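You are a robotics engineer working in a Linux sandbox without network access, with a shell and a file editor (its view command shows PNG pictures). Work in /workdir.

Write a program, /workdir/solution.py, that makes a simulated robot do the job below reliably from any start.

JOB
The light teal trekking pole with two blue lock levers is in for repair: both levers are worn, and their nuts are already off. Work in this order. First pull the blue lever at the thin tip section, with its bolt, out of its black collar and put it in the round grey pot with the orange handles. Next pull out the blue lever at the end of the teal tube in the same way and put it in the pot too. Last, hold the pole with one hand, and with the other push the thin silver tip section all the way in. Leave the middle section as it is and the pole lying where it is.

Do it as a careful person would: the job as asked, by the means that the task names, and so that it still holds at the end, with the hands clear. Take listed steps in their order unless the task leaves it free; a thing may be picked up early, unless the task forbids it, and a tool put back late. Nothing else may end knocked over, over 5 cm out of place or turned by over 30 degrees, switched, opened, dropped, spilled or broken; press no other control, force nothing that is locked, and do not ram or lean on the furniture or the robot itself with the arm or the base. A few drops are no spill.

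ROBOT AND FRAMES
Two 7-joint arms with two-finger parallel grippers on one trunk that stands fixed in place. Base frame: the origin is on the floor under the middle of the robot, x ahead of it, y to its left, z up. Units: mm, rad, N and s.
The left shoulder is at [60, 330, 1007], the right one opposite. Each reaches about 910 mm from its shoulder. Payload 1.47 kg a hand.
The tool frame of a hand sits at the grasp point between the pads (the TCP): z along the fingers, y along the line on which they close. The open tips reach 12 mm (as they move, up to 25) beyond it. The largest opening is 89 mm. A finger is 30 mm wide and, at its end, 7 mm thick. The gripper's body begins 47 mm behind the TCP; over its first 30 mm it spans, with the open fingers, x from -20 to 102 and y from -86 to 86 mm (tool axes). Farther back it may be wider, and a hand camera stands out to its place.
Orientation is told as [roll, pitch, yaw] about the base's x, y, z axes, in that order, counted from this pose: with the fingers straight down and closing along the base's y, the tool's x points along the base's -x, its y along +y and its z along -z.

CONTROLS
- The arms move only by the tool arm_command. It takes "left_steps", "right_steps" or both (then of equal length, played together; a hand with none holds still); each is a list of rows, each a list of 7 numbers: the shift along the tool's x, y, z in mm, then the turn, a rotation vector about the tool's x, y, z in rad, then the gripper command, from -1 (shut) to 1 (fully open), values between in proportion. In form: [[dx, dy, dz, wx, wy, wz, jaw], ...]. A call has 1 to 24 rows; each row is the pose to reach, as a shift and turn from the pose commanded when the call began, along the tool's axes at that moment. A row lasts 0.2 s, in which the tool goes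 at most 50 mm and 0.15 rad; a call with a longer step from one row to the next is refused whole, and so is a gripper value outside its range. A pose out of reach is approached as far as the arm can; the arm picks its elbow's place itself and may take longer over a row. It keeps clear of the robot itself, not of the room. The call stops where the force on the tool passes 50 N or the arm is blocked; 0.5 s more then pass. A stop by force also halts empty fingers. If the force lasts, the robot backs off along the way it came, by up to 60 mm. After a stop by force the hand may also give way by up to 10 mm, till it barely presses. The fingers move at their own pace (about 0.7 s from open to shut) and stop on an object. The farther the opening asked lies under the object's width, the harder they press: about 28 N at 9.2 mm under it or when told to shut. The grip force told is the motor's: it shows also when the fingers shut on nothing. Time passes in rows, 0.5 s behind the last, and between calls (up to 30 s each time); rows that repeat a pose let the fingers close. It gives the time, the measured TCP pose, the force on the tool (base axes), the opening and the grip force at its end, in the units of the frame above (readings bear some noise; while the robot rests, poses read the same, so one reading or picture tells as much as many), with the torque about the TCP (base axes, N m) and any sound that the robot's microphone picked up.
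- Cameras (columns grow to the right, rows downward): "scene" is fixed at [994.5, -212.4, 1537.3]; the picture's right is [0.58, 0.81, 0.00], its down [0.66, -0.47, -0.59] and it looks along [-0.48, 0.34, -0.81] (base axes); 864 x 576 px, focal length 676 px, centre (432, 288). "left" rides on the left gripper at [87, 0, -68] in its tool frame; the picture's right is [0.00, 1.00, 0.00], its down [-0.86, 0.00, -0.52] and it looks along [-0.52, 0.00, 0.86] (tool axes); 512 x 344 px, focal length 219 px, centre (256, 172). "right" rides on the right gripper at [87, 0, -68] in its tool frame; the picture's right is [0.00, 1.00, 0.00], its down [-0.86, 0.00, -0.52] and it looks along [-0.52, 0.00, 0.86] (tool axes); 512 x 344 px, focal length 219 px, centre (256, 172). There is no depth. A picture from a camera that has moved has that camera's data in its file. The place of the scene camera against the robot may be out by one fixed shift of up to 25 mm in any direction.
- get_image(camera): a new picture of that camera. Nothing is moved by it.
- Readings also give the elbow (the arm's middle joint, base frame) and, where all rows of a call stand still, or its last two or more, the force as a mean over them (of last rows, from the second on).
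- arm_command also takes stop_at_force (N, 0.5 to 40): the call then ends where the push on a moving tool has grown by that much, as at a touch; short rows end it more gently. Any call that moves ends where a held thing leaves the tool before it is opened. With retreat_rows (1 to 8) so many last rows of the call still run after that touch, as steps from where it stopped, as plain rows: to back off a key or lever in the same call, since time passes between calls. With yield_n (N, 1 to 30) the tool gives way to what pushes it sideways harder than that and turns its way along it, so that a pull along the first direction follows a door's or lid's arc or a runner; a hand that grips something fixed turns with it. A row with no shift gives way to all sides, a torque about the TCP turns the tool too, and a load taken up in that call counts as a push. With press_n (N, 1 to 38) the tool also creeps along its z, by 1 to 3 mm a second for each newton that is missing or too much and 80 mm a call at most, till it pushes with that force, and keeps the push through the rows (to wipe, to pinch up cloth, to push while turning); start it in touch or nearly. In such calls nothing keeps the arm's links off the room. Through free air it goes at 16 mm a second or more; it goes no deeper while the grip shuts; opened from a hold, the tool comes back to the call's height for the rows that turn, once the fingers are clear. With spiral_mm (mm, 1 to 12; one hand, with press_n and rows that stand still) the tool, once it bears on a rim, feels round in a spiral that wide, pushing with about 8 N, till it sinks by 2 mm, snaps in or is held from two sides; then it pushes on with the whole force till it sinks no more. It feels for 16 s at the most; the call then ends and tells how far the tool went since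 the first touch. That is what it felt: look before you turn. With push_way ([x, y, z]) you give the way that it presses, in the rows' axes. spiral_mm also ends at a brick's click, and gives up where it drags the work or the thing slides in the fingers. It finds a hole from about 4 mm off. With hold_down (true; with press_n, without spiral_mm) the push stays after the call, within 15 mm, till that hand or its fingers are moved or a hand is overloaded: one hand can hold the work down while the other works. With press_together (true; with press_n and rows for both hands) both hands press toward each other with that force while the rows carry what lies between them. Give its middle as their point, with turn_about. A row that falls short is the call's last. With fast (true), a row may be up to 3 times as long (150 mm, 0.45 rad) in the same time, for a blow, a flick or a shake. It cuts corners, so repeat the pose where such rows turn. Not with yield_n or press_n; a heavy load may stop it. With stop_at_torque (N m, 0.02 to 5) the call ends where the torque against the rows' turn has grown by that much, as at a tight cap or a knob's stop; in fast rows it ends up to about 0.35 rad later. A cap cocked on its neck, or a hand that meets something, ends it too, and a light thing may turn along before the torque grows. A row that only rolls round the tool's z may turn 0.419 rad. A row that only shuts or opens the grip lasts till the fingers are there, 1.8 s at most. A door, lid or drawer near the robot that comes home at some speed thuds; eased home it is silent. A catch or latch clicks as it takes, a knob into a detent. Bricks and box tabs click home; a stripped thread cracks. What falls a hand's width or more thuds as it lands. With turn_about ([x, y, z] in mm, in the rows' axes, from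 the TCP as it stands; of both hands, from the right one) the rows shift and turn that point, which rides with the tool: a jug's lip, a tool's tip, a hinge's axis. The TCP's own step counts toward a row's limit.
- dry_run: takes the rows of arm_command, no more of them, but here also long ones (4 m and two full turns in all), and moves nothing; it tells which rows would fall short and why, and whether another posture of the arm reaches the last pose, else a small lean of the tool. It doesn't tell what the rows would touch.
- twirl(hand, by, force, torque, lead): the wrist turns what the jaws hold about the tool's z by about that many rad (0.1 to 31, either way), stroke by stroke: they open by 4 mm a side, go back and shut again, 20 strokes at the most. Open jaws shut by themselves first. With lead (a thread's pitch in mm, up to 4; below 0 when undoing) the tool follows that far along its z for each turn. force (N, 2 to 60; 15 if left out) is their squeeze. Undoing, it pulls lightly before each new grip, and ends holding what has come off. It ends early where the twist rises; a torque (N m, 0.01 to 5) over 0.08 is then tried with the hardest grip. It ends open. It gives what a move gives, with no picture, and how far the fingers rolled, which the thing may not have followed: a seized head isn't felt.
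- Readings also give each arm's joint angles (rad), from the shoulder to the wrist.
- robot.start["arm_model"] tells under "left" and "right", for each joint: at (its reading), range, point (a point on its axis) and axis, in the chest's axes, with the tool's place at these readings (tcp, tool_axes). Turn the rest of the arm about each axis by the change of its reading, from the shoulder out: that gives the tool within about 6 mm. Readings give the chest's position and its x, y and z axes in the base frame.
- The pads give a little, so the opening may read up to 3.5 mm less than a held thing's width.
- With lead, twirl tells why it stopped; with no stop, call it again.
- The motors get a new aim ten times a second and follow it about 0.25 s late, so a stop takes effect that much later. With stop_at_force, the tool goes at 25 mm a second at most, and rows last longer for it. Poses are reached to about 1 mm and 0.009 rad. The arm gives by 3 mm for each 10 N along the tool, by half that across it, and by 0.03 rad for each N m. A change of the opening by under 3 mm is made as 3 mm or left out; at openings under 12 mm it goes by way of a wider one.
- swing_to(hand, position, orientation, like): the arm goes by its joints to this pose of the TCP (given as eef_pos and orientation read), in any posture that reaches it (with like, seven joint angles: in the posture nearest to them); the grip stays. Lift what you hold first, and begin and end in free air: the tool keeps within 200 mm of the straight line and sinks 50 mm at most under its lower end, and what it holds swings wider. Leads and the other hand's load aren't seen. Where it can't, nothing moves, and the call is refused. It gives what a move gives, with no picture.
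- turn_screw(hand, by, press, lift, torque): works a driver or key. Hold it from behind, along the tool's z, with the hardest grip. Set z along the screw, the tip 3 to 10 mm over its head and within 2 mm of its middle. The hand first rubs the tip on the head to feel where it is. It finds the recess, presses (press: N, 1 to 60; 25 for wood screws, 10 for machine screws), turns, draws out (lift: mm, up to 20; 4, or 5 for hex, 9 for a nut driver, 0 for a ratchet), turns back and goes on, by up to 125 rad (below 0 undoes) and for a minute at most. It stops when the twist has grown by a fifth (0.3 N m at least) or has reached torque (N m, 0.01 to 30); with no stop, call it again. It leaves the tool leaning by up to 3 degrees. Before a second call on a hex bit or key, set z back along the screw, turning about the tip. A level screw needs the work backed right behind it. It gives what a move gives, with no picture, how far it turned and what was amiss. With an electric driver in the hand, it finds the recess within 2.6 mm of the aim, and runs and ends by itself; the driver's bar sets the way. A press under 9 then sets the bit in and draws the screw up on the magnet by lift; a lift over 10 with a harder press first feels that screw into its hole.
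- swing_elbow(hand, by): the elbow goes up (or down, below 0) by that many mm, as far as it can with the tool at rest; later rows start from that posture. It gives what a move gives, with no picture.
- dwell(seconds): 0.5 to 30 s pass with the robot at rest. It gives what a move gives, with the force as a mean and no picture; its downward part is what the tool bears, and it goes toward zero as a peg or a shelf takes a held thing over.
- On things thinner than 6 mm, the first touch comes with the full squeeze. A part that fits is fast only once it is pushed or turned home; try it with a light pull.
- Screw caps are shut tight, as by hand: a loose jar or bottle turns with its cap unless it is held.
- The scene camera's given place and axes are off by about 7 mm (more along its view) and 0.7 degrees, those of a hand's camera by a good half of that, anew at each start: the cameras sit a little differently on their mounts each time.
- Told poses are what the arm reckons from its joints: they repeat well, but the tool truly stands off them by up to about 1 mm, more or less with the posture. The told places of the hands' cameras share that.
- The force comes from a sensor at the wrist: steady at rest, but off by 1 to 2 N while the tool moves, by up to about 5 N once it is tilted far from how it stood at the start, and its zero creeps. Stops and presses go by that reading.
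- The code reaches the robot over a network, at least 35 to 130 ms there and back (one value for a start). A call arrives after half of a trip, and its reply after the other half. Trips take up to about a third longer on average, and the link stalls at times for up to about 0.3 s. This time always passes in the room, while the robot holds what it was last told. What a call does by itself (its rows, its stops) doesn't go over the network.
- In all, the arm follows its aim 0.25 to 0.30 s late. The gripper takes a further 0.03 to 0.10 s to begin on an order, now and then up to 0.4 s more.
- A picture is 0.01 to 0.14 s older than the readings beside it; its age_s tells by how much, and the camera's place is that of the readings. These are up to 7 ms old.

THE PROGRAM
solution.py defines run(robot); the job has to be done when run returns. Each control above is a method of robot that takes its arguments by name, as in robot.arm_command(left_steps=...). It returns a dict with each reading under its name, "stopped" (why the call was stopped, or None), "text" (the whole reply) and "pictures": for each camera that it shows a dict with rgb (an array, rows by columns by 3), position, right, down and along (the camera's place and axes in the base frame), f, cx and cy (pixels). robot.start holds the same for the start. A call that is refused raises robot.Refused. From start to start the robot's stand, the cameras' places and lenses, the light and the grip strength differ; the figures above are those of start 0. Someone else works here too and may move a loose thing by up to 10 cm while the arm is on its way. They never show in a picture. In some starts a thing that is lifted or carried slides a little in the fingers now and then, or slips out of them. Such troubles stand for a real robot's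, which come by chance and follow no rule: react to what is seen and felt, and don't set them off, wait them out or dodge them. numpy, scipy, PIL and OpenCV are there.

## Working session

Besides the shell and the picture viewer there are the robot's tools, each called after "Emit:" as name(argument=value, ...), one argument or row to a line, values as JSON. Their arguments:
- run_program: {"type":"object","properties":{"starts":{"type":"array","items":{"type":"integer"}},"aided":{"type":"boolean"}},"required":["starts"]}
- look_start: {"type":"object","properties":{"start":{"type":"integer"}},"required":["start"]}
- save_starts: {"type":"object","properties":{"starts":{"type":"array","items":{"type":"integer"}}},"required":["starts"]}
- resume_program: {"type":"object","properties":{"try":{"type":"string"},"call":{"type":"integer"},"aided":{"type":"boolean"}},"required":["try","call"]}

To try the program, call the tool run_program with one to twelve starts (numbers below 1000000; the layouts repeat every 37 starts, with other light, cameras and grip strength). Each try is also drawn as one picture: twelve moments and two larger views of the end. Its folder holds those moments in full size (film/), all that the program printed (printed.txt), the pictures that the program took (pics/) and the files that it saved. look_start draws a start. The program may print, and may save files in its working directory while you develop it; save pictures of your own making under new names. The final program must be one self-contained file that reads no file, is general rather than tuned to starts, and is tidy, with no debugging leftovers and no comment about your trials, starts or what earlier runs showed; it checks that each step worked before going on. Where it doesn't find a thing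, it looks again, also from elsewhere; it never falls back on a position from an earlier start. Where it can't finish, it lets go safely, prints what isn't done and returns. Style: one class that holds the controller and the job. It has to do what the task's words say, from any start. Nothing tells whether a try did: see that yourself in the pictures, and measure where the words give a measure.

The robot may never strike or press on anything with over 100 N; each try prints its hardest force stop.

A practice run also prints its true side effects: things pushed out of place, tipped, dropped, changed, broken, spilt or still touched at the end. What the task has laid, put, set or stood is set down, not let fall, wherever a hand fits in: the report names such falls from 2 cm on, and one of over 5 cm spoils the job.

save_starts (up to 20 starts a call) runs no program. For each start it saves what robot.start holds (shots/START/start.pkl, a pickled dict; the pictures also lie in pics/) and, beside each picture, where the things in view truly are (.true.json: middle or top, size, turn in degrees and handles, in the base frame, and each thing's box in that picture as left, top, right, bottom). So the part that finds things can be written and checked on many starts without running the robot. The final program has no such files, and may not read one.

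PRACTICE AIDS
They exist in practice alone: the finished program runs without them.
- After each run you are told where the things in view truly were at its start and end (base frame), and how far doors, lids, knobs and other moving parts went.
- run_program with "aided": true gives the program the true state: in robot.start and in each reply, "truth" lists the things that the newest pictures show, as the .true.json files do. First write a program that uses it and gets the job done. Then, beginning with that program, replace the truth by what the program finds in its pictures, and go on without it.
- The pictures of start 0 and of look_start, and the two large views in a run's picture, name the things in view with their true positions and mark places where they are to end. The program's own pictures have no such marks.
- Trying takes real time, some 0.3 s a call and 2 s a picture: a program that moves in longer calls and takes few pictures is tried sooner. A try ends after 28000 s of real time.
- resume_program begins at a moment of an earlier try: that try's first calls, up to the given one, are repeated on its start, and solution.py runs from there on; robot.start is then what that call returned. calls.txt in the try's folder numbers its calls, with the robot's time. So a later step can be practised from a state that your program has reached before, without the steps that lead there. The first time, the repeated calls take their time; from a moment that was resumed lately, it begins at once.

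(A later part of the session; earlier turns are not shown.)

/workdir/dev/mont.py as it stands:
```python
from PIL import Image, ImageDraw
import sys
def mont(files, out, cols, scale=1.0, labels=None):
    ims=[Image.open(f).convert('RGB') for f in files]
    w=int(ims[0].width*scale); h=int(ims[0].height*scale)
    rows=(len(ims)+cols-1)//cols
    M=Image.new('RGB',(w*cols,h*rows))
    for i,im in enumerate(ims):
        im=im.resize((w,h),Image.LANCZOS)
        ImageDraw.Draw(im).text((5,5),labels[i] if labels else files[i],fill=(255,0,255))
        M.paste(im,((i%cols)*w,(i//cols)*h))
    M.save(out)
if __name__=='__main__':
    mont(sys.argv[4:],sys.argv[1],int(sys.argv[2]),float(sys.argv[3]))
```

```bash
cd /workdir; cat > dev/base.py <<'E'
import numpy as np, cv2, json, pickle
from scipy.spatial.transform import Rotation as Rot
np.set_printoptions(precision=2,suppress=True,linewidth=200)
R0=np.diag([-1.,1.,-1.])
def Rof(rpy): return Rot.from_euler('xyz',rpy).as_matrix()@R0
class B:
    def __init__(s,robot):
        s.r=robot; s.last=robot.start; s.cmd={}; s.jaw={}
        s.truth={}
        s.note(robot.start)
        for h in('left','right'):
            s.cmd[h]=s.pose(h); s.jaw[h]=1.0 if s.last[h+'_width']>85 else (-1 if s.last[h+'_finger_force']>5 else s.last[h+'_width']/89*2-1)
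    def note(s,r):
        for t in r.get('truth',[]) or []:
            s.truth[t['name']]=t
    def pose(s,h): return np.array(s.last[h+'_eef_pos'],float),Rof(s.last[h+'_orientation'])
    def rows(s,h,p,R,jaw,n):
        p0,Ra=s.cmd[h]
        d=Ra.T@(p-p0); w=Rot.from_matrix(Ra.T@R).as_rotvec()
        return [[*(d*(i+1)/n),*(w*(i+1)/n),jaw] for i in range(n)]
    def go(s,h,p=None,R=None,jaw=None,step=40,hold=0,show=True,**kw):
        p=s.cmd[h][0] if p is None else np.array(p,float); R=s.cmd[h][1] if R is None else R
        jaw=s.jaw[h] if jaw is None else jaw
        while True:
            p0,Ra=s.cmd[h]
            w=Rot.from_matrix(Ra.T@R).as_rotvec()
            n=max(1,int(np.ceil(max(np.linalg.norm(p-p0)/step,np.linalg.norm(w)/0.13))))
            m=min(n,24-hold)
            pp=p0+(p-p0)*m/n; RR=Ra@Rot.from_rotvec(w*m/n).as_matrix()
            rows=s.rows(h,pp,RR,jaw,m); rows+=[rows[-1]]*(hold if m==n else 0)
            r=s.r.arm_command(**{h+'_steps':[[float(x) for x in q] for q in rows]},**kw)
            s.last=r; s.jaw[h]=jaw; s.note(r)
            s.cmd[h]=s.pose(h) if r['stopped'] else (pp,RR)
            if r['stopped'] or m==n: break
        if show: print(h,'to',p,'->',r[h+'_eef_pos'],r[h+'_orientation'],'F',r[h+'_ft_force'],'T',r[h+'_torque'],'w',r[h+'_width'],r[h+'_finger_force'],'stop',r['stopped'])
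        return r
    def pic(s,c):
        r=s.r.get_image(camera=c); s.note(r); return r['pictures'][c]
E
cat dev/base.py > solution.py; cat >> solution.py <<'E'
def run(robot):
    b=B(robot)
    print(b.truth.keys())
    LL=np.array(b.truth['pole twelve worn lower lever handle']['pivot'])
    r=b.go('left',[450,330,1000])
    print(r['text']); print(r.keys()); print(r['pictures'].keys())
    b.go('right',LL+[0,0,120],Rof([0,0,0])); b.pic('right')
    b.go('right',LL+[0,0,60]); b.pic('right')
    b.go('right',LL+[30,0,45]); b.pic('right')
    b.go('right',LL+[0,0,80])
    b.go('right',LL+[0,0,80],Rof([0,0,np.pi/2]));
    b.go('right',LL+[0,20,50]); b.pic('right')
    b.go('right',LL+[0,30,60],Rot.from_euler('x',0.6).as_matrix()@Rof([0,0,np.pi/2])); b.pic('right')
    b.go('right',LL+[0,0,100],Rof([0,0,0]))
    b.go('right',LL+[40,0,50],Rof([0,0.55,0])); b.pic('right')
    r=b.go('right',LL+[10,0,60],Rof([0,-0.4,0])); b.pic('right')
    print(r['text'])
    b.go('right',LL+[0,0,150],Rof([0,0,0])); b.pic('scene')
E
```

```text
(no output)
```

Emit:
run_program(
  starts=[0],
  aided=true,
)

```text
start 0: the program ran to its end; ended at 24 s after 20 calls; force stops 0; side effects: none; picture: runs/003_start0/film.png
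truly, at the start (base frame, mm): pole twelve middle section middle [670.0, 115.0, 722.0], slid to 80.0 (shut 0.0, open 340.0); camping pot middle [525.0, 31.0, 730.0], turned -90.0 degrees; number twelve trekking pole middle [667.0, 297.0, 729.0], turned -90.0 degrees; pole twelve lower section middle [670.0, -60.0, 721.0], slid to 150.0 (shut 0.0, open 330.0); outer pot handle middle [478.0, 97.0, 732.0], turned to 0.0 degrees (shut 0.0, open 115.0); inner pot handle middle [468.0, 79.0, 732.0], turned to 0.0 degrees (shut 0.0, open 115.0); bare lock bolt middle [547.0, 38.0, 732.0], turned -90.0 degrees; cam pad middle [522.0, 72.0, 714.0], turned -48.0 degrees; spare thumb nut middle [498.0, 49.0, 714.0], turned -68.0 degrees; pole twelve upper thumb nut middle [485.0, 35.0, 714.0], turned -90.0 degrees; white spare lever handle middle [511.0, -8.0, 722.0], turned to 110.0 degrees (shut 0.0, open 110.0); lock collar middle [559.0, 44.0, 725.0], turned -90.0 degrees; pole twelve lower thumb nut middle [495.0, 10.0, 714.0], turned -90.0 degrees; pole twelve worn upper lever handle middle [649.0, 57.0, 742.0], turned to 110.0 degrees (shut 0.0, open 110.0); pole twelve worn lower lever handle middle [649.0, -64.0, 741.0], turned to 110.0 degrees (shut 0.0, open 110.0)
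truly, at the end (base frame, mm): pole twelve middle section middle [670.0, 115.0, 722.0], slid to 80.0 (shut 0.0, open 340.0); camping pot middle [525.0, 31.0, 730.0], turned -90.0 degrees; number twelve trekking pole middle [667.0, 297.0, 729.0], turned -90.0 degrees; pole twelve lower section middle [670.0, -60.0, 721.0], slid to 150.0 (shut 0.0, open 330.0); pole twelve worn lower lever handle middle [649.0, -64.0, 741.0], turned to 110.0 degrees (shut 0.0, open 110.0); pole twelve worn upper lever handle middle [649.0, 57.0, 742.0], turned to 110.0 degrees (shut 0.0, open 110.0); lock collar middle [559.0, 44.0, 725.0], turned -90.0 degrees; white spare lever handle middle [511.0, -8.0, 722.0], turned to 110.0 degrees (shut 0.0, open 110.0); pole twelve lower thumb nut middle [495.0, 10.0, 714.0], turned -90.0 degrees; wrist strap middle [787.0, -155.0, 715.0]; spare thumb nut middle [498.0, 49.0, 714.0], turned -68.0 degrees; pole twelve upper thumb nut middle [485.0, 35.0, 714.0], turned -90.0 degrees; wrist strap middle [814.0, -12.0, 716.0]; wrist strap middle [826.0, -86.0, 716.0]; inner pot handle middle [468.0, 79.0, 732.0], turned to 0.0 degrees (shut 0.0, open 115.0); wrist strap middle [793.0, 71.0, 715.0]
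truly, parts that move: pole twelve middle section slides from 0 (shut) to 340 (open) mm: 80 at the start, 80 to 80 on the way, 80 at the end; pole twelve lower section slides from 0 (shut) to 330 (open) mm: 150 at the start, 150 to 150 on the way, 150 at the end; outer pot handle turns from 0 (shut) to 115 (open) degrees: 0 at the start, 0 to 0 on the way, 0 at the end; inner pot handle turns from 0 (shut) to 115 (open) degrees: 0 at the start, 0 to 0 on the way, 0 at the end; white spare lever handle turns from 0 (shut) to 110 (open) degrees: 110 at the start, 110 to 110 on the way, 110 at the end; pole twelve worn upper lever handle turns from 0 (shut) to 110 (open) degrees: 110 at the start, 110 to 110 on the way, 110 at the end; pole twelve worn lower lever handle turns from 0 (shut) to 110 (open) degrees: 110 at the start, 110 to 110 on the way, 110 at the end; tool drawer slides from 0 (shut) to 300 (open) mm: 0 at the start, 0 to 0 on the way, 0 at the end
t_eef_pos', 'right_orientation', 'right_ft_force', 'right_torque', 'right_width', 'right_finger_force', 'right_joint angles', 'right_elbow', "left joints allow a turn about the tool's z of", 'chest position', 'chest axes', 'truth', 'pictures'])
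dict_keys([])
right to [653. -63. 854.] -> [653.5, -63.1, 854.9] [0.0, 0.0, 0.0] F [0.1, 0.0, 0.1] T [0.0, 0.02, 0.0] w 88.8 0.0 stop None
right to [653. -63. 794.] -> [653.0, -63.2, 793.9] [0.0, 0.001, -0.002] F [-0.2, 0.0, -0.4] T [0.01, -0.02, 0.01] w 88.8 0.1 stop None
right to [683. -63. 779.] -> [683.8, -61.0, 782.1] [0.002, -0.002, 0.0] F [0.1, 0.6, 0.7] T [-0.08, -0.01, 0.0] w 88.8 0.0 stop None
right to [653. -63. 814.] -> [653.5, -63.5, 813.0] [0.0, 0.0, -0.002] F [-0.1, 0.2, -0.3] T [-0.03, -0.02, 0.01] w 88.8 0.1 stop None
right to [653. -63. 814.] -> [653.2, -61.6, 814.5] [-0.003, -0.002, 0.887] F [0.2, -0.1, -0.1] T [0.01, 0.03, 0.0] w 88.8 0.0 stop None
right to [653. -43. 784.] -> [659.6, -55.2, 797.8] [-0.004, -0.002, 0.876] F [-0.1, 0.2, 0.2] T [-0.05, -0.01, 0.0] w 88.8 0.1 stop None
right to [653. -33. 794.] -> [666.0, -46.6, 808.4] [-0.004, -0.604, 0.883] F [0.0, 0.1, 0.5] T [-0.02, 0.01, 0.01] w 88.8 0.0 stop None
right to [653. -63. 834.] -> [647.4, -70.6, 847.9] [0.002, 0.002, -0.691] F [0.1, 0.2, -0.1] T [-0.03, 0.02, 0.0] w 88.8 0.0 stop None
right to [693. -63. 784.] -> [672.9, -91.1, 804.7] [0.002, 0.473, -0.686] F [0.1, -0.3, 0.2] T [0.06, -0.01, -0.01] w 88.8 0.1 stop None
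right to [663. -63. 794.] -> [650.6, -73.5, 812.4] [0.005, -0.479, -0.696] F [0.8, 0.1, 0.3] T [-0.03, 0.07, -0.03] w 88.8 0.0 stop None
time_s: 22.3
left_eef_pos: [449.7, 330.2, 1000.2]
left_orientation: [0.0, 0.0, 0.0]
left_ft_force: [0.1, -0.4, -0.1]
left_torque: [0.07, 0.02, 0.0]
left_width: 88.8
left_finger_force: 0.1
left_joint angles: [0.541, -0.33, -0.482, 2.238, -0.161, 1.203, -3.0]
left_elbow: [28.9, 377.0, 1299.0]
right_eef_pos: [650.6, -73.5, 812.4]
right_orientation: [0.005, -0.479, -0.696]
right_ft_force: [0.8, 0.1, 0.3]
right_torque: [-0.03, 0.07, -0.03]
right_width: 88.8
right_finger_force: 0.0
right_joint angles: [-0.307, 1.318, 1.422, 1.564, -1.765, 1.595, -1.201]
right_elbow: [348.1, -367.0, 1072.8]
right joints allow a turn about the tool's z of: [4.363, -1.745]
chest position: [-0.0, 0.2, 1007.0]
chest axes: [[1.0, 0.0, 0.0], [0.0, 1.0, 0.0001], [0.0, -0.0001, 1.0]]
right to [653. -63. 884.] -> [636.3, -61.4, 902.0] [0.0, -0.078, -0.688] F [0.2, 0.3, 0.0] T [-0.04, 0.01, 0.0] w 88.8 0.0 stop None
```

```bash
cd /workdir; ls runs/003_start0 runs/003_start0/pics; cat runs/003_start0/calls.txt | cut -c1-200; head -40 runs/003_start0/printed.txt
```

```text
runs/003_start0:
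calls.txt
film
film.png
pics
printed.txt
solution.py

runs/003_start0/pics:
000_left.json
000_left.png
000_right.json
000_right.png
000_scene.json
000_scene.png
003_right.json
003_right.png
006_right.json
006_right.png
008_right.json
008_right.png
013_right.json
013_right.png
015_right.json
015_right.png
019_right.json
019_right.png
021_right.json
021_right.png
024_scene.json
024_scene.png
1 1.6 s arm_command
2 4.8 s arm_command
3 4.9 s get_image
4 6.0 s arm_command
5 6.1 s get_image
6 6.9 s arm_command
7 7.0 s get_image
8 8.8 s arm_command
9 11.8 s arm_command
10 13.4 s arm_command
11 13.5 s get_image
12 15.1 s arm_command
13 15.1 s get_image
14 18.4 s arm_command
15 20.0 s arm_command
16 20.0 s get_image
17 22.3 s arm_command
18 22.4 s get_image
19 23.9 s arm_command
20 24.0 s get_image
dict_keys(['pole twelve middle section', 'camping pot', 'number twelve trekking pole', 'pole twelve lower section', 'outer pot handle', 'inner pot handle', 'bare lock bolt', 'cam pad', 'spare thumb nut', 'pole twelve upper thumb nut', 'white spare lever handle', 'lock collar', 'pole twelve lower thumb nut', 'pole twelve worn upper lever handle', 'pole twelve worn lower lever handle'])
left to [ 450.  330. 1000.] -> [449.5, 330.3, 1000.0] [-0.002, 0.002, 0.0] F [-0.3, 0.0, 0.2] T [0.0, -0.05, 0.0] w 88.8 0.0 stop None
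time_s: 1.6
left_eef_pos: [449.5, 330.3, 1000.0]
left_orientation: [-0.002, 0.002, 0.0]
left_ft_force: [-0.3, 0.0, 0.2]
left_torque: [0.0, -0.05, 0.0]
left_width: 88.8
left_finger_force: 0.0
left_joint angles: [0.543, -0.328, -0.483, 2.238, -0.159, 1.203, -3.002]
left_elbow: [28.9, 377.0, 1299.0]
right_eef_pos: [374.3, -115.5, 1067.2]
right_orientation: [0.0, 0.0, 0.0]
right_ft_force: [0.3, 0.0, 0.0]
right_torque: [-0.02, 0.03, 0.0]
right_width: 88.8
right_finger_force: 0.0
right_joint angles: [0.829, -0.342, -0.192, 2.091, -0.065, 1.386, -2.482]
right_elbow: [33.9, -373.1, 1300.0]
left joints allow a turn about the tool's z of: [0.873, -6.283]
chest position: [-0.0, 0.3, 1007.0]
chest axes: [[1.0, 0.0, 0.0], [0.0, 1.0, 0.0], [0.0, 0.0, 1.0]]
dict_keys(['stopped', 'text', 'time_s', 'left_eef_pos', 'left_orientation', 'left_ft_force', 'left_torque', 'left_width', 'left_finger_force', 'left_joint angles', 'left_elbow', 'right_eef_pos', 'right_orientation', 'right_ft_force', 'right_torque', 'right_width', 'right_finger_force', 'right_joint angles', 'right_elbow', "left joints allow a turn about the tool's z of", 'chest position', 'chest axes', 'truth', 'pictures'])
dict_keys([])
right to [653. -63. 854.] -> [653.5, -63.1, 854.9] [0.0, 0.0, 0.0] F [0.1, 0.0, 0.1] T [0.0, 0.02, 0.0] w 88.8 0.0 stop None
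right to [653. -63. 794.] -> [653.0, -63.2, 793.9] [0.0, 0.001, -0.002] F [-0.2, 0.0, -0.4] T [0.01, -0.02, 0.01] w 88.8 0.1 stop None
right to [683. -63. 779.] -> [683.8, -61.0, 782.1] [0.002, -0.002, 0.0] F [0.1, 0.6, 0.7] T [-0.08, -0.01, 0.0] w 88.8 0.0 stop None
right to [653. -63. 814.] -> [653.5, -63.5, 813.0] [0.0, 0.0, -0.002] F [-0.1, 0.2, -0.3] T [-0.03, -0.02, 0.01] w 88.8 0.1 stop None
right to [653. -63. 814.] -> [653.2, -61.6, 814.5] [-0.003, -0.002, 0.887] F [0.2, -0.1, -0.1] T [0.01, 0.03, 0.0] w 88.8 0.0 stop None
right to [653. -43. 784.] -> [659.6, -55.2, 797.8] [-0.004, -0.002, 0.876] F [-0.1, 0.2, 0.2] T [-0.05, -0.01, 0.0] w 88.8 0.1 stop None
right to [653. -33. 794.] -> [666.0, -46.6, 808.4] [-0.004, -0.604, 0.883] F [0.0, 0.1, 0.5] T [-0.02, 0.01, 0.01] w 88.8 0.0 stop None
right to [653. -63. 834.] -> [647.4, -70.6, 847.9] [0.002, 0.002, -0.691] F [0.1, 0.2, -0.1] T [-0.03, 0.02, 0.0] w 88.8 0.0 stop None
right to [693. -63. 784.] -> [672.9, -91.1, 804.7] [0.002, 0.473, -0.686] F [0.1, -0.3, 0.2] T [0.06, -0.01, -0.01] w 88.8 0.1 stop None
right to [663. -63. 794.] -> [650.6, -73.5, 812.4] [0.005, -0.479, -0.696] F [0.8, 0.1, 0.3] T [-0.03, 0.07, -0.03] w 88.8 0.0 stop None
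time_s: 22.3
left_eef_pos: [449.7, 330.2, 1000.2]
left_orientation: [0.0, 0.0, 0.0]
left_ft_force: [0.1, -0.4, -0.1]
left_torque: [0.07, 0.02, 0.0]
left_width: 88.8
```

View /workdir/runs/003_start0/film.png

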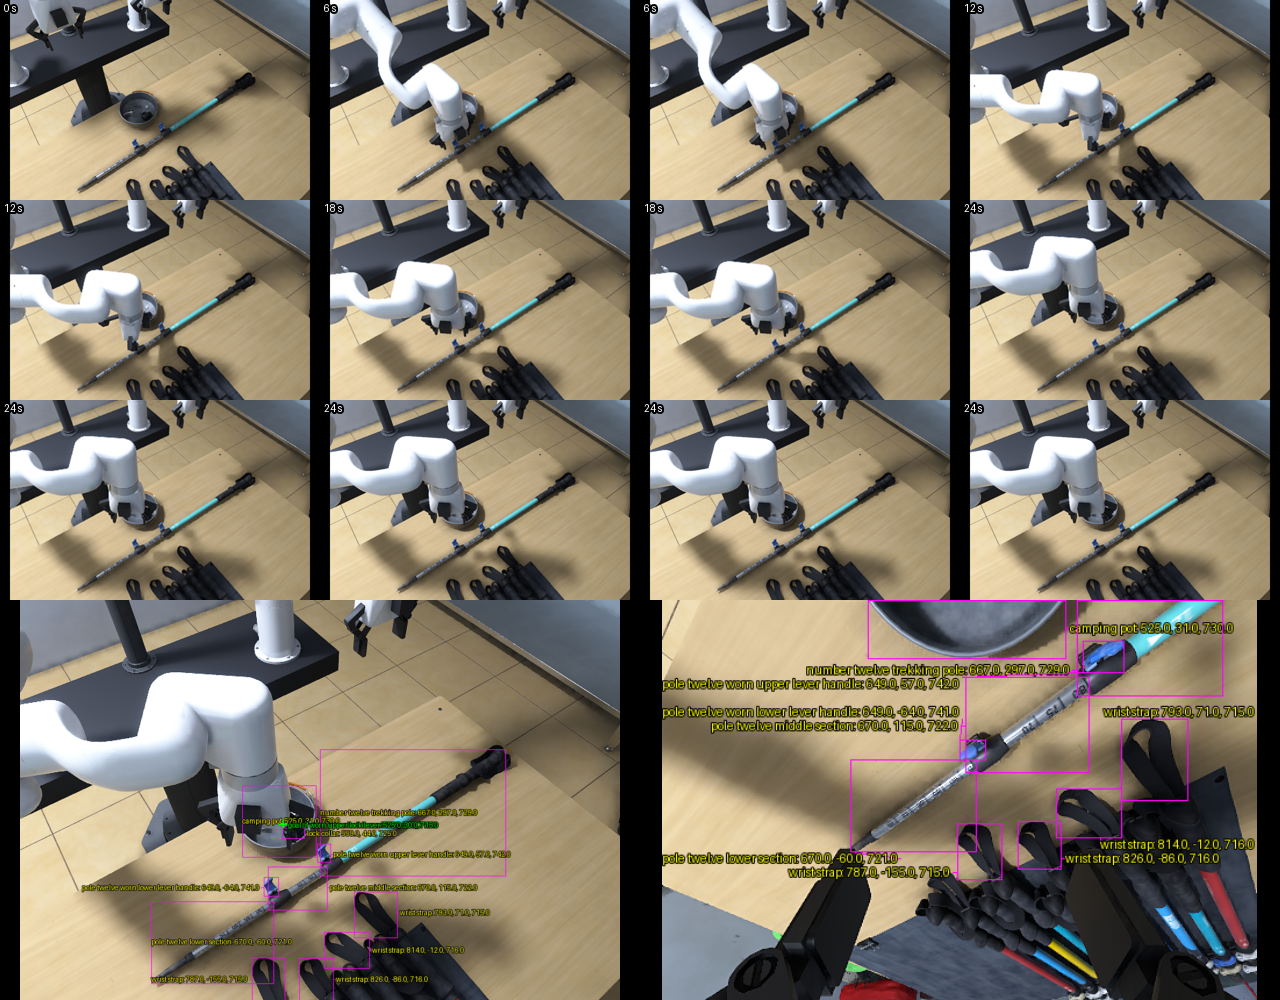

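```bash
cd /workdir; python3 dev/mont.py dev/m1.png 2 1.8 runs/003_start0/pics/0{06,08,13,15,19,21}_right.png
```

```text
(no output)
```

View /workdir/dev/m1.png

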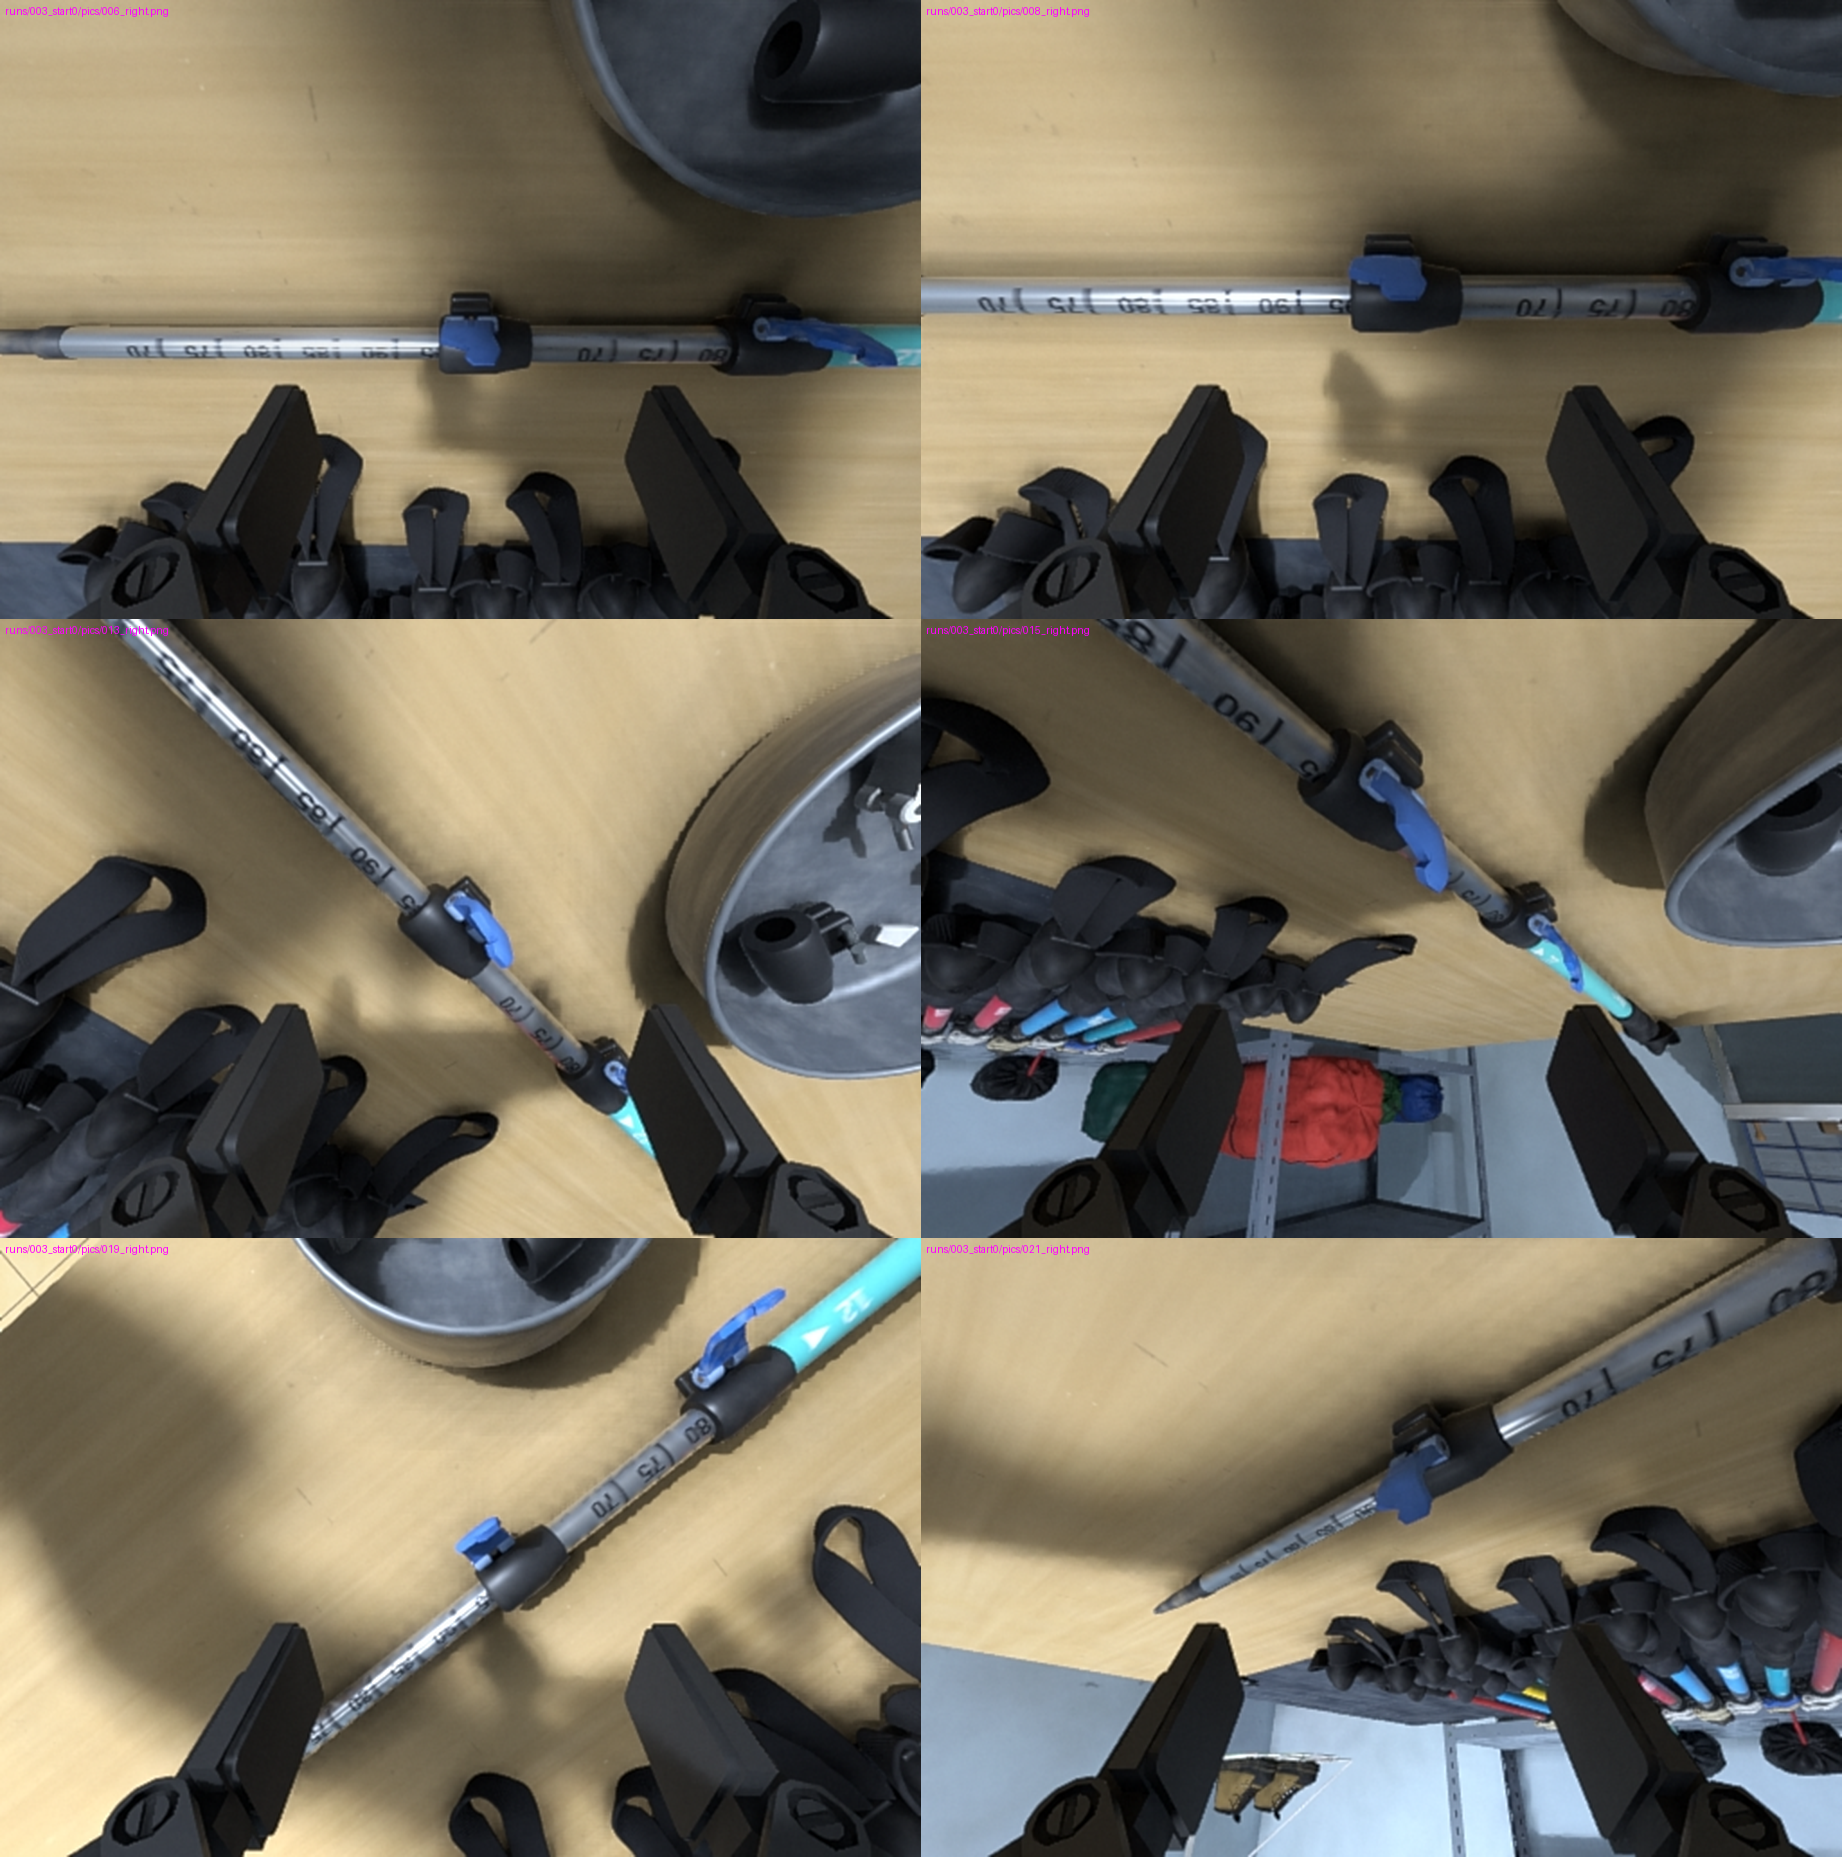

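```bash
cd /workdir; cat > dev/base.py <<'E'
import numpy as np, cv2, json, pickle
from scipy.spatial.transform import Rotation as Rot
np.set_printoptions(precision=2,suppress=True,linewidth=200)
R0=np.diag([-1.,1.,-1.])
def Rof(rpy): return Rot.from_euler('xyz',rpy).as_matrix()@R0
def Rx(a): return Rot.from_euler('x',a).as_matrix()
def Ry(a): return Rot.from_euler('y',a).as_matrix()
def Rz(a): return Rot.from_euler('z',a).as_matrix()
def J(w): return w/89*2-1
STD=('time_s','left_','right_','chest','left joints','right joints')
class B:
    def __init__(s,robot):
        s.r=robot; s.last=robot.start; s.cmd={}; s.jaw={}
        s.truth={}
        s.note(robot.start)
        for h in('left','right'):
            s.cmd[h]=s.pose(h); s.jaw[h]=1.0 if s.last[h+'_width']>85 else (-1 if s.last[h+'_finger_force']>5 else s.last[h+'_width']/89*2-1)
    def note(s,r):
        for t in r.get('truth',[]) or []:
            s.truth[t['name']]=t
        ex=[l for l in r['text'].split('\n') if not l.startswith(STD)]
        if ex: print('   #',' | '.join(ex)[:600])
    def pose(s,h): return np.array(s.last[h+'_eef_pos'],float),Rof(s.last[h+'_orientation'])
    def rows(s,h,p,R,jaw,n):
        p0,Ra=s.cmd[h]
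        d=Ra.T@(p-p0); w=Rot.from_matrix(Ra.T@R).as_rotvec()
        return [[*(d*(i+1)/n),*(w*(i+1)/n),jaw] for i in range(n)]
    def show(s,h,p=''):
        r=s.last
        print(h,'to',p,'->',r[h+'_eef_pos'],r[h+'_orientation'],'F',r[h+'_ft_force'],'T',r[h+'_torque'],'w',r[h+'_width'],r[h+'_finger_force'],'stop',r['stopped'])
    def go(s,h,p=None,R=None,jaw=None,step=40,hold=0,show=True,**kw):
        p=s.cmd[h][0] if p is None else np.array(p,float); R=s.cmd[h][1] if R is None else R
        jaw=s.jaw[h] if jaw is None else jaw
        while True:
            p0,Ra=s.cmd[h]
            w=Rot.from_matrix(Ra.T@R).as_rotvec()
            n=max(1,int(np.ceil(max(np.linalg.norm(p-p0)/step,np.linalg.norm(w)/0.13))))
            m=min(n,24-hold)
            pp=p0+(p-p0)*m/n; RR=Ra@Rot.from_rotvec(w*m/n).as_matrix()
            rows=s.rows(h,pp,RR,jaw,m); rows+=[rows[-1]]*(hold if m==n else 0)
            r=s.r.arm_command(**{h+'_steps':[[float(x) for x in q] for q in rows]},**kw)
            s.last=r; s.jaw[h]=jaw; s.note(r)
            pm,Rm=s.pose(h)
            off=np.linalg.norm(pm-pp)>12 or Rot.from_matrix(Rm.T@RR).magnitude()>0.08
            s.cmd[h]=s.pose(h) if r['stopped'] or off else (pp,RR)
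            if r['stopped'] or m==n or off: break
        if show: s.show(h,p)
        return r
    def pic(s,c):
        r=s.r.get_image(camera=c); s.note(r); return r['pictures'][c]
    def tr(s,*names):
        for n in names:
            for k,t in s.truth.items():
                if n in k: print('   T',k,{a:b for a,b in t.items() if a not in('name','box','moves','shut_open')})
E
cat dev/base.py > solution.py; cat >> solution.py <<'E'
def run(robot):
    b=B(robot)
    LL=np.array(b.truth['pole twelve worn lower lever handle']['pivot'])
    b.go('left',[450,330,1000])
    for w in (0,17,40):
        b.go('right',[560,-200,760],jaw=J(w),hold=2)
        b.go('right',[560,-200,715],stop_at_force=3,step=2,hold=0)
    b.go('right',[560,-200,830],jaw=J(45))
    b.go('right',LL+[-4,0,100],hold=2); b.pic('right')
    b.go('right',LL+[-4,0,27],step=10,hold=2); b.pic('right')
    b.go('right',jaw=-1,hold=3); b.pic('right'); b.tr('lower lever','number twelve')
    for z in (2,4,6,9,12,16,20,25,30):
        b.go('right',LL+[-4,0,27+z],step=1,hold=2)
        if z in(6,16,30): b.pic('right'); b.tr('lower lever','number twelve')
    b.pic('scene'); b.pic('left')
E
```

```text
(no output)
```

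Emit:
run_program(
  starts=[0],
  aided=true,
)

```text
start 0: the program ran to its end; ended at 42 s after 28 calls; force stops 0; side effects: pole lever2 is still touched; picture: runs/004_start0/film.png
truly, at the start (base frame, mm): pole twelve middle section middle [670.0, 115.0, 722.0], slid to 80.0 (shut 0.0, open 340.0); camping pot middle [525.0, 31.0, 730.0], turned -90.0 degrees; number twelve trekking pole middle [667.0, 297.0, 729.0], turned -90.0 degrees; pole twelve lower section middle [670.0, -60.0, 721.0], slid to 150.0 (shut 0.0, open 330.0); outer pot handle middle [478.0, 97.0, 732.0], turned to 0.0 degrees (shut 0.0, open 115.0); inner pot handle middle [468.0, 79.0, 732.0], turned to 0.0 degrees (shut 0.0, open 115.0); bare lock bolt middle [547.0, 38.0, 732.0], turned -90.0 degrees; cam pad middle [522.0, 72.0, 714.0], turned -48.0 degrees; spare thumb nut middle [498.0, 49.0, 714.0], turned -68.0 degrees; pole twelve upper thumb nut middle [485.0, 35.0, 714.0], turned -90.0 degrees; white spare lever handle middle [511.0, -8.0, 722.0], turned to 110.0 degrees (shut 0.0, open 110.0); lock collar middle [559.0, 44.0, 725.0], turned -90.0 degrees; pole twelve lower thumb nut middle [495.0, 10.0, 714.0], turned -90.0 degrees; pole twelve worn upper lever handle middle [649.0, 57.0, 742.0], turned to 110.0 degrees (shut 0.0, open 110.0); pole twelve worn lower lever handle middle [649.0, -64.0, 741.0], turned to 110.0 degrees (shut 0.0, open 110.0)
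truly, at the end (base frame, mm): pole twelve middle section middle [670.0, 113.0, 722.0], slid to 80.0 (shut 0.0, open 340.0); worn lower lock lever middle [653.0, -63.0, 758.0], turned -91.0 degrees; camping pot middle [525.0, 31.0, 730.0], turned -90.0 degrees; number twelve trekking pole middle [668.0, 296.0, 729.0], turned -90.0 degrees; pole twelve lower section middle [669.0, -62.0, 721.0], slid to 150.0 (shut 0.0, open 330.0); pole twelve worn lower lever handle middle [649.0, -63.0, 771.0], turned to 110.0 degrees (shut 0.0, open 110.0); pole twelve worn upper lever handle middle [649.0, 56.0, 742.0], turned to 110.0 degrees (shut 0.0, open 110.0); lock collar middle [559.0, 44.0, 725.0], turned -90.0 degrees; white spare lever handle middle [511.0, -8.0, 722.0], turned to 110.0 degrees (shut 0.0, open 110.0); wrist strap middle [787.0, -155.0, 715.0]; wrist strap middle [814.0, -12.0, 716.0]; pole twelve lower thumb nut middle [495.0, 10.0, 714.0], turned -90.0 degrees; wrist strap middle [826.0, -86.0, 716.0]; cam pad middle [522.0, 72.0, 714.0], turned -48.0 degrees; spare thumb nut middle [498.0, 49.0, 714.0], turned -68.0 degrees; pole twelve upper thumb nut middle [485.0, 35.0, 714.0], turned -90.0 degrees
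truly, parts that move: pole twelve middle section slides from 0 (shut) to 340 (open) mm: 80 at the start, 79.9 to 80 on the way, 80 at the end; pole twelve lower section slides from 0 (shut) to 330 (open) mm: 150 at the start, 150 to 150 on the way, 150 at the end; outer pot handle turns from 0 (shut) to 115 (open) degrees: 0 at the start, 0 to 0 on the way, 0 at the end; inner pot handle turns from 0 (shut) to 115 (open) degrees: 0 at the start, 0 to 0 on the way, 0 at the end; white spare lever handle turns from 0 (shut) to 110 (open) degrees: 110 at the start, 110 to 110 on the way, 110 at the end; pole twelve worn upper lever handle turns from 0 (shut) to 110 (open) degrees: 110 at the start, 110 to 110 on the way, 110 at the end; pole twelve worn lower lever handle turns from 0 (shut) to 110 (open) degrees: 110 at the start, 110 to 110 on the way, 110 at the end; tool drawer slides from 0 (shut) to 300 (open) mm: 0 at the start, 0 to 0 on the way, 0 at the end
], 'pivot': [653.0, -63.0, 734.0], 'now': 110.0}
   T number twelve trekking pole {'centre': [667.0, 298.0, 729.0], 'size': [504.0, 39.0, 44.0], 'yaw': -90.0, 'tilt': 0, 'foot_top_z': [706.0, 752.0]}
right to [649. -63. 763.] -> [649.5, -63.2, 762.7] [0.005, 0.002, 0.006] F [-0.3, -0.5, -1.0] T [0.21, 0.02, 0.14] w 19.6 28.1 stop None
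right to [649. -63. 765.] -> [649.0, -62.7, 764.9] [0.005, 0.003, 0.006] F [-0.1, -0.1, -1.2] T [0.16, 0.05, 0.15] w 19.6 27.5 stop None
right to [649. -63. 767.] -> [649.2, -62.7, 766.6] [0.005, 0.002, 0.007] F [0.2, -0.1, -1.4] T [0.16, 0.1, 0.16] w 19.6 27.5 stop None
   # taken
   T pole twelve worn lower lever handle {'centre': [649.0, -63.0, 746.0], 'handles': [[643.0, -60.0, 768.0]], 'axis': [0.0, -1.0, 0.01], 'pivot': [653.0, -62.0, 739.0], 'now': 110.0}
   T number twelve trekking pole {'centre': [667.0, 298.0, 731.0], 'size': [504.0, 39.0, 44.0], 'yaw': -90.0, 'tilt': 0, 'foot_top_z': [708.0, 754.0]}
right to [649. -63. 770.] -> [649.1, -63.1, 770.3] [0.004, 0.004, 0.005] F [-0.1, 0.6, -1.3] T [0.14, 0.04, 0.14] w 19.6 27.7 stop None
right to [649. -63. 773.] -> [649.5, -63.3, 772.8] [0.002, 0.004, 0.005] F [-0.2, 0.2, -1.6] T [0.08, 0.04, 0.16] w 19.2 27.9 stop None
right to [649. -63. 777.] -> [649.2, -62.8, 776.8] [-0.002, 0.004, 0.005] F [-0.3, 0.6, -1.6] T [-0.05, 0.03, 0.12] w 19.2 28.2 stop None
   # taken
   T pole twelve worn lower lever handle {'centre': [649.0, -63.0, 756.0], 'handles': [[643.0, -60.0, 778.0]], 'axis': [0.0, -1.0, 0.02], 'pivot': [653.0, -63.0, 749.0], 'now': 110.0}
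   T number twelve trekking pole {'centre': [667.0, 298.0, 735.0], 'size': [504.0, 39.0, 44.0], 'yaw': -90.0, 'tilt': 1, 'foot_top_z': [708.0, 762.0]}
right to [649. -63. 781.] -> [649.2, -63.8, 781.3] [0.0, 0.0, 0.002] F [-0.4, 0.3, -1.8] T [-0.18, 0.04, 0.16] w 19.2 28.4 stop None
right to [649. -63. 786.] -> [648.8, -63.3, 786.0] [-0.003, 0.0, -0.002] F [0.1, 0.5, -2.0] T [-0.27, 0.08, 0.1] w 19.2 28.1 stop None
   # heard: pop
right to [649. -63. 791.] -> [649.6, -63.2, 792.1] [0.004, -0.002, -0.004] F [0.0, 0.3, 0.0] T [-0.06, 0.0, 0.0] w 19.2 28.1 stop None
   # taken
   T pole twelve worn lower lever handle {'centre': [650.0, -63.0, 771.0], 'handles': [[644.0, -60.0, 793.0]], 'axis': [-0.01, -1.0, 0.03], 'pivot': [653.0, -63.0, 764.0], 'now': 110.0}
   T number twelve trekking pole {'centre': [668.0, 296.0, 729.0], 'size': [504.0, 39.0, 44.0], 'yaw': -90.0, 'tilt': 0, 'foot_top_z': [706.0, 752.0]}
   # taken
   # taken
```

```bash
cd /workdir; head -28 runs/004_start0/printed.txt | cut -c1-250; ls runs/004_start0/pics/*.png; python3 dev/mont.py dev/m1.png 2 1.6 $(ls runs/004_start0/pics/*_right.png | tail -6)
```

```text
left to [ 450.  330. 1000.] -> [449.5, 330.3, 1000.0] [-0.002, 0.002, 0.0] F [-0.3, 0.0, 0.2] T [0.0, -0.05, 0.0] w 88.8 0.0 stop None
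right to [ 560. -200.  760.] -> [559.9, -200.1, 759.7] [-0.002, 0.001, 0.002] F [0.1, 0.1, -0.1] T [-0.02, 0.02, 0.0] w 0.0 23.0 stop None
   # stopped in row 16 (right hand): the force on the tool changed by as much as was asked; the commanded pose now lies on the row's line, as far along as the tool got
right to [ 560. -200.  715.] -> [560.8, -200.7, 732.6] [-0.002, 0.001, 0.002] F [-0.1, 0.1, 0.2] T [-0.03, -0.02, -0.01] w 0.0 23.0 stop stopped in row 16 (right hand): the force on the tool changed by as much as was asked; the commanded pose now lie
right to [ 560. -200.  760.] -> [559.2, -199.5, 759.9] [-0.002, 0.001, 0.002] F [0.2, 0.1, 0.1] T [-0.02, 0.01, -0.01] w 16.8 0.0 stop None
   # stopped in row 15 (right hand): the force on the tool changed by as much as was asked; the commanded pose now lies on the row's line, as far along as the tool got
right to [ 560. -200.  715.] -> [560.1, -199.1, 733.7] [-0.002, 0.001, 0.002] F [0.0, 0.2, -0.2] T [-0.02, -0.01, 0.01] w 16.8 0.1 stop stopped in row 15 (right hand): the force on the tool changed by as much as was asked; the commanded pose now lies
right to [ 560. -200.  760.] -> [559.7, -200.7, 760.1] [-0.002, 0.001, 0.002] F [0.0, 0.1, -0.1] T [-0.02, 0.0, 0.0] w 40.0 0.1 stop None
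   # stopped in row 16 (right hand): the force on the tool changed by as much as was asked; the commanded pose now lies on the row's line, as far along as the tool got
right to [ 560. -200.  715.] -> [559.4, -200.5, 732.6] [-0.002, 0.001, 0.002] F [0.2, 0.5, 0.1] T [-0.08, 0.02, 0.0] w 40.0 0.0 stop stopped in row 16 (right hand): the force on the tool changed by as much as was asked; the commanded pose now lies on
right to [ 560. -200.  830.] -> [559.7, -200.2, 829.3] [-0.002, 0.001, 0.002] F [0.0, 0.4, -0.5] T [-0.05, 0.0, -0.01] w 44.8 0.0 stop None
right to [649. -63. 834.] -> [648.6, -63.4, 834.1] [-0.002, 0.001, 0.002] F [0.1, 0.0, -0.1] T [-0.01, 0.01, 0.0] w 44.8 0.1 stop None
   # taken
right to [649. -63. 761.] -> [649.8, -62.8, 761.7] [-0.002, 0.001, 0.002] F [0.0, 0.0, 0.2] T [-0.01, 0.0, 0.0] w 44.8 0.1 stop None
   # taken
right to [649. -63. 761.] -> [649.8, -62.9, 761.9] [0.005, 0.002, 0.006] F [-0.6, -0.7, 0.5] T [0.2, -0.02, 0.14] w 19.6 28.2 stop None
   # taken
   T pole twelve worn lower lever handle {'centre': [649.0, -63.0, 741.0], 'handles': [[644.0, -60.0, 763.0]], 'axis': [0.0, -1.0, 0.0], 'pivot': [653.0, -63.0, 734.0], 'now': 110.0}
   T number twelve trekking pole {'centre': [667.0, 298.0, 729.0], 'size': [504.0, 39.0, 44.0], 'yaw': -90.0, 'tilt': 0, 'foot_top_z': [706.0, 752.0]}
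right to [649. -63. 763.] -> [649.5, -63.2, 762.7] [0.005, 0.002, 0.006] F [-0.3, -0.5, -1.0] T [0.21, 0.02, 0.14] w 19.6 28.1 stop None
right to [649. -63. 765.] -> [649.0, -62.7, 764.9] [0.005, 0.003, 0.006] F [-0.1, -0.1, -1.2] T [0.16, 0.05, 0.15] w 19.6 27.5 stop None
right to [649. -63. 767.] -> [649.2, -62.7, 766.6] [0.005, 0.002, 0.007] F [0.2, -0.1, -1.4] T [0.16, 0.1, 0.16] w 19.6 27.5 stop None
   # taken
   T pole twelve worn lower lever handle {'centre': [649.0, -63.0, 746.0], 'handles': [[643.0, -60.0, 768.0]], 'axis': [0.0, -1.0, 0.01], 'pivot': [653.0, -62.0, 739.0], 'now': 110.0}
   T number twelve trekking pole {'centre': [667.0, 298.0, 731.0], 'size': [504.0, 39.0, 44.0], 'yaw': -90.0, 'tilt': 0, 'foot_top_z': [708.0, 754.0]}
right to [649. -63. 770.] -> [649.1, -63.1, 770.3] [0.004, 0.004, 0.005] F [-0.1, 0.6, -1.3] T [0.14, 0.04, 0.14] w 19.6 27.7 stop None
right to [649. -63. 773.] -> [649.5, -63.3, 772.8] [0.002, 0.004, 0.005] F [-0.2, 0.2, -1.6] T [0.08, 0.04, 0.16] w 19.2 27.9 stop None
right to [649. -63. 777.] -> [649.2, -62.8, 776.8] [-0.002, 0.004, 0.005] F [-0.3, 0.6, -1.6] T [-0.05, 0.03, 0.12] w 19.2 28.2 stop None
runs/004_start0/pics/000_left.png
runs/004_start0/pics/000_right.png
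runs/004_start0/pics/000_scene.png
runs/004_start0/pics/013_right.png
runs/004_start0/pics/015_right.png
runs/004_start0/pics/017_right.png
runs/004_start0/pics/022_right.png
runs/004_start0/pics/027_right.png
runs/004_start0/pics/032_right.png
runs/004_start0/pics/033_scene.png
runs/004_start0/pics/034_left.png
```

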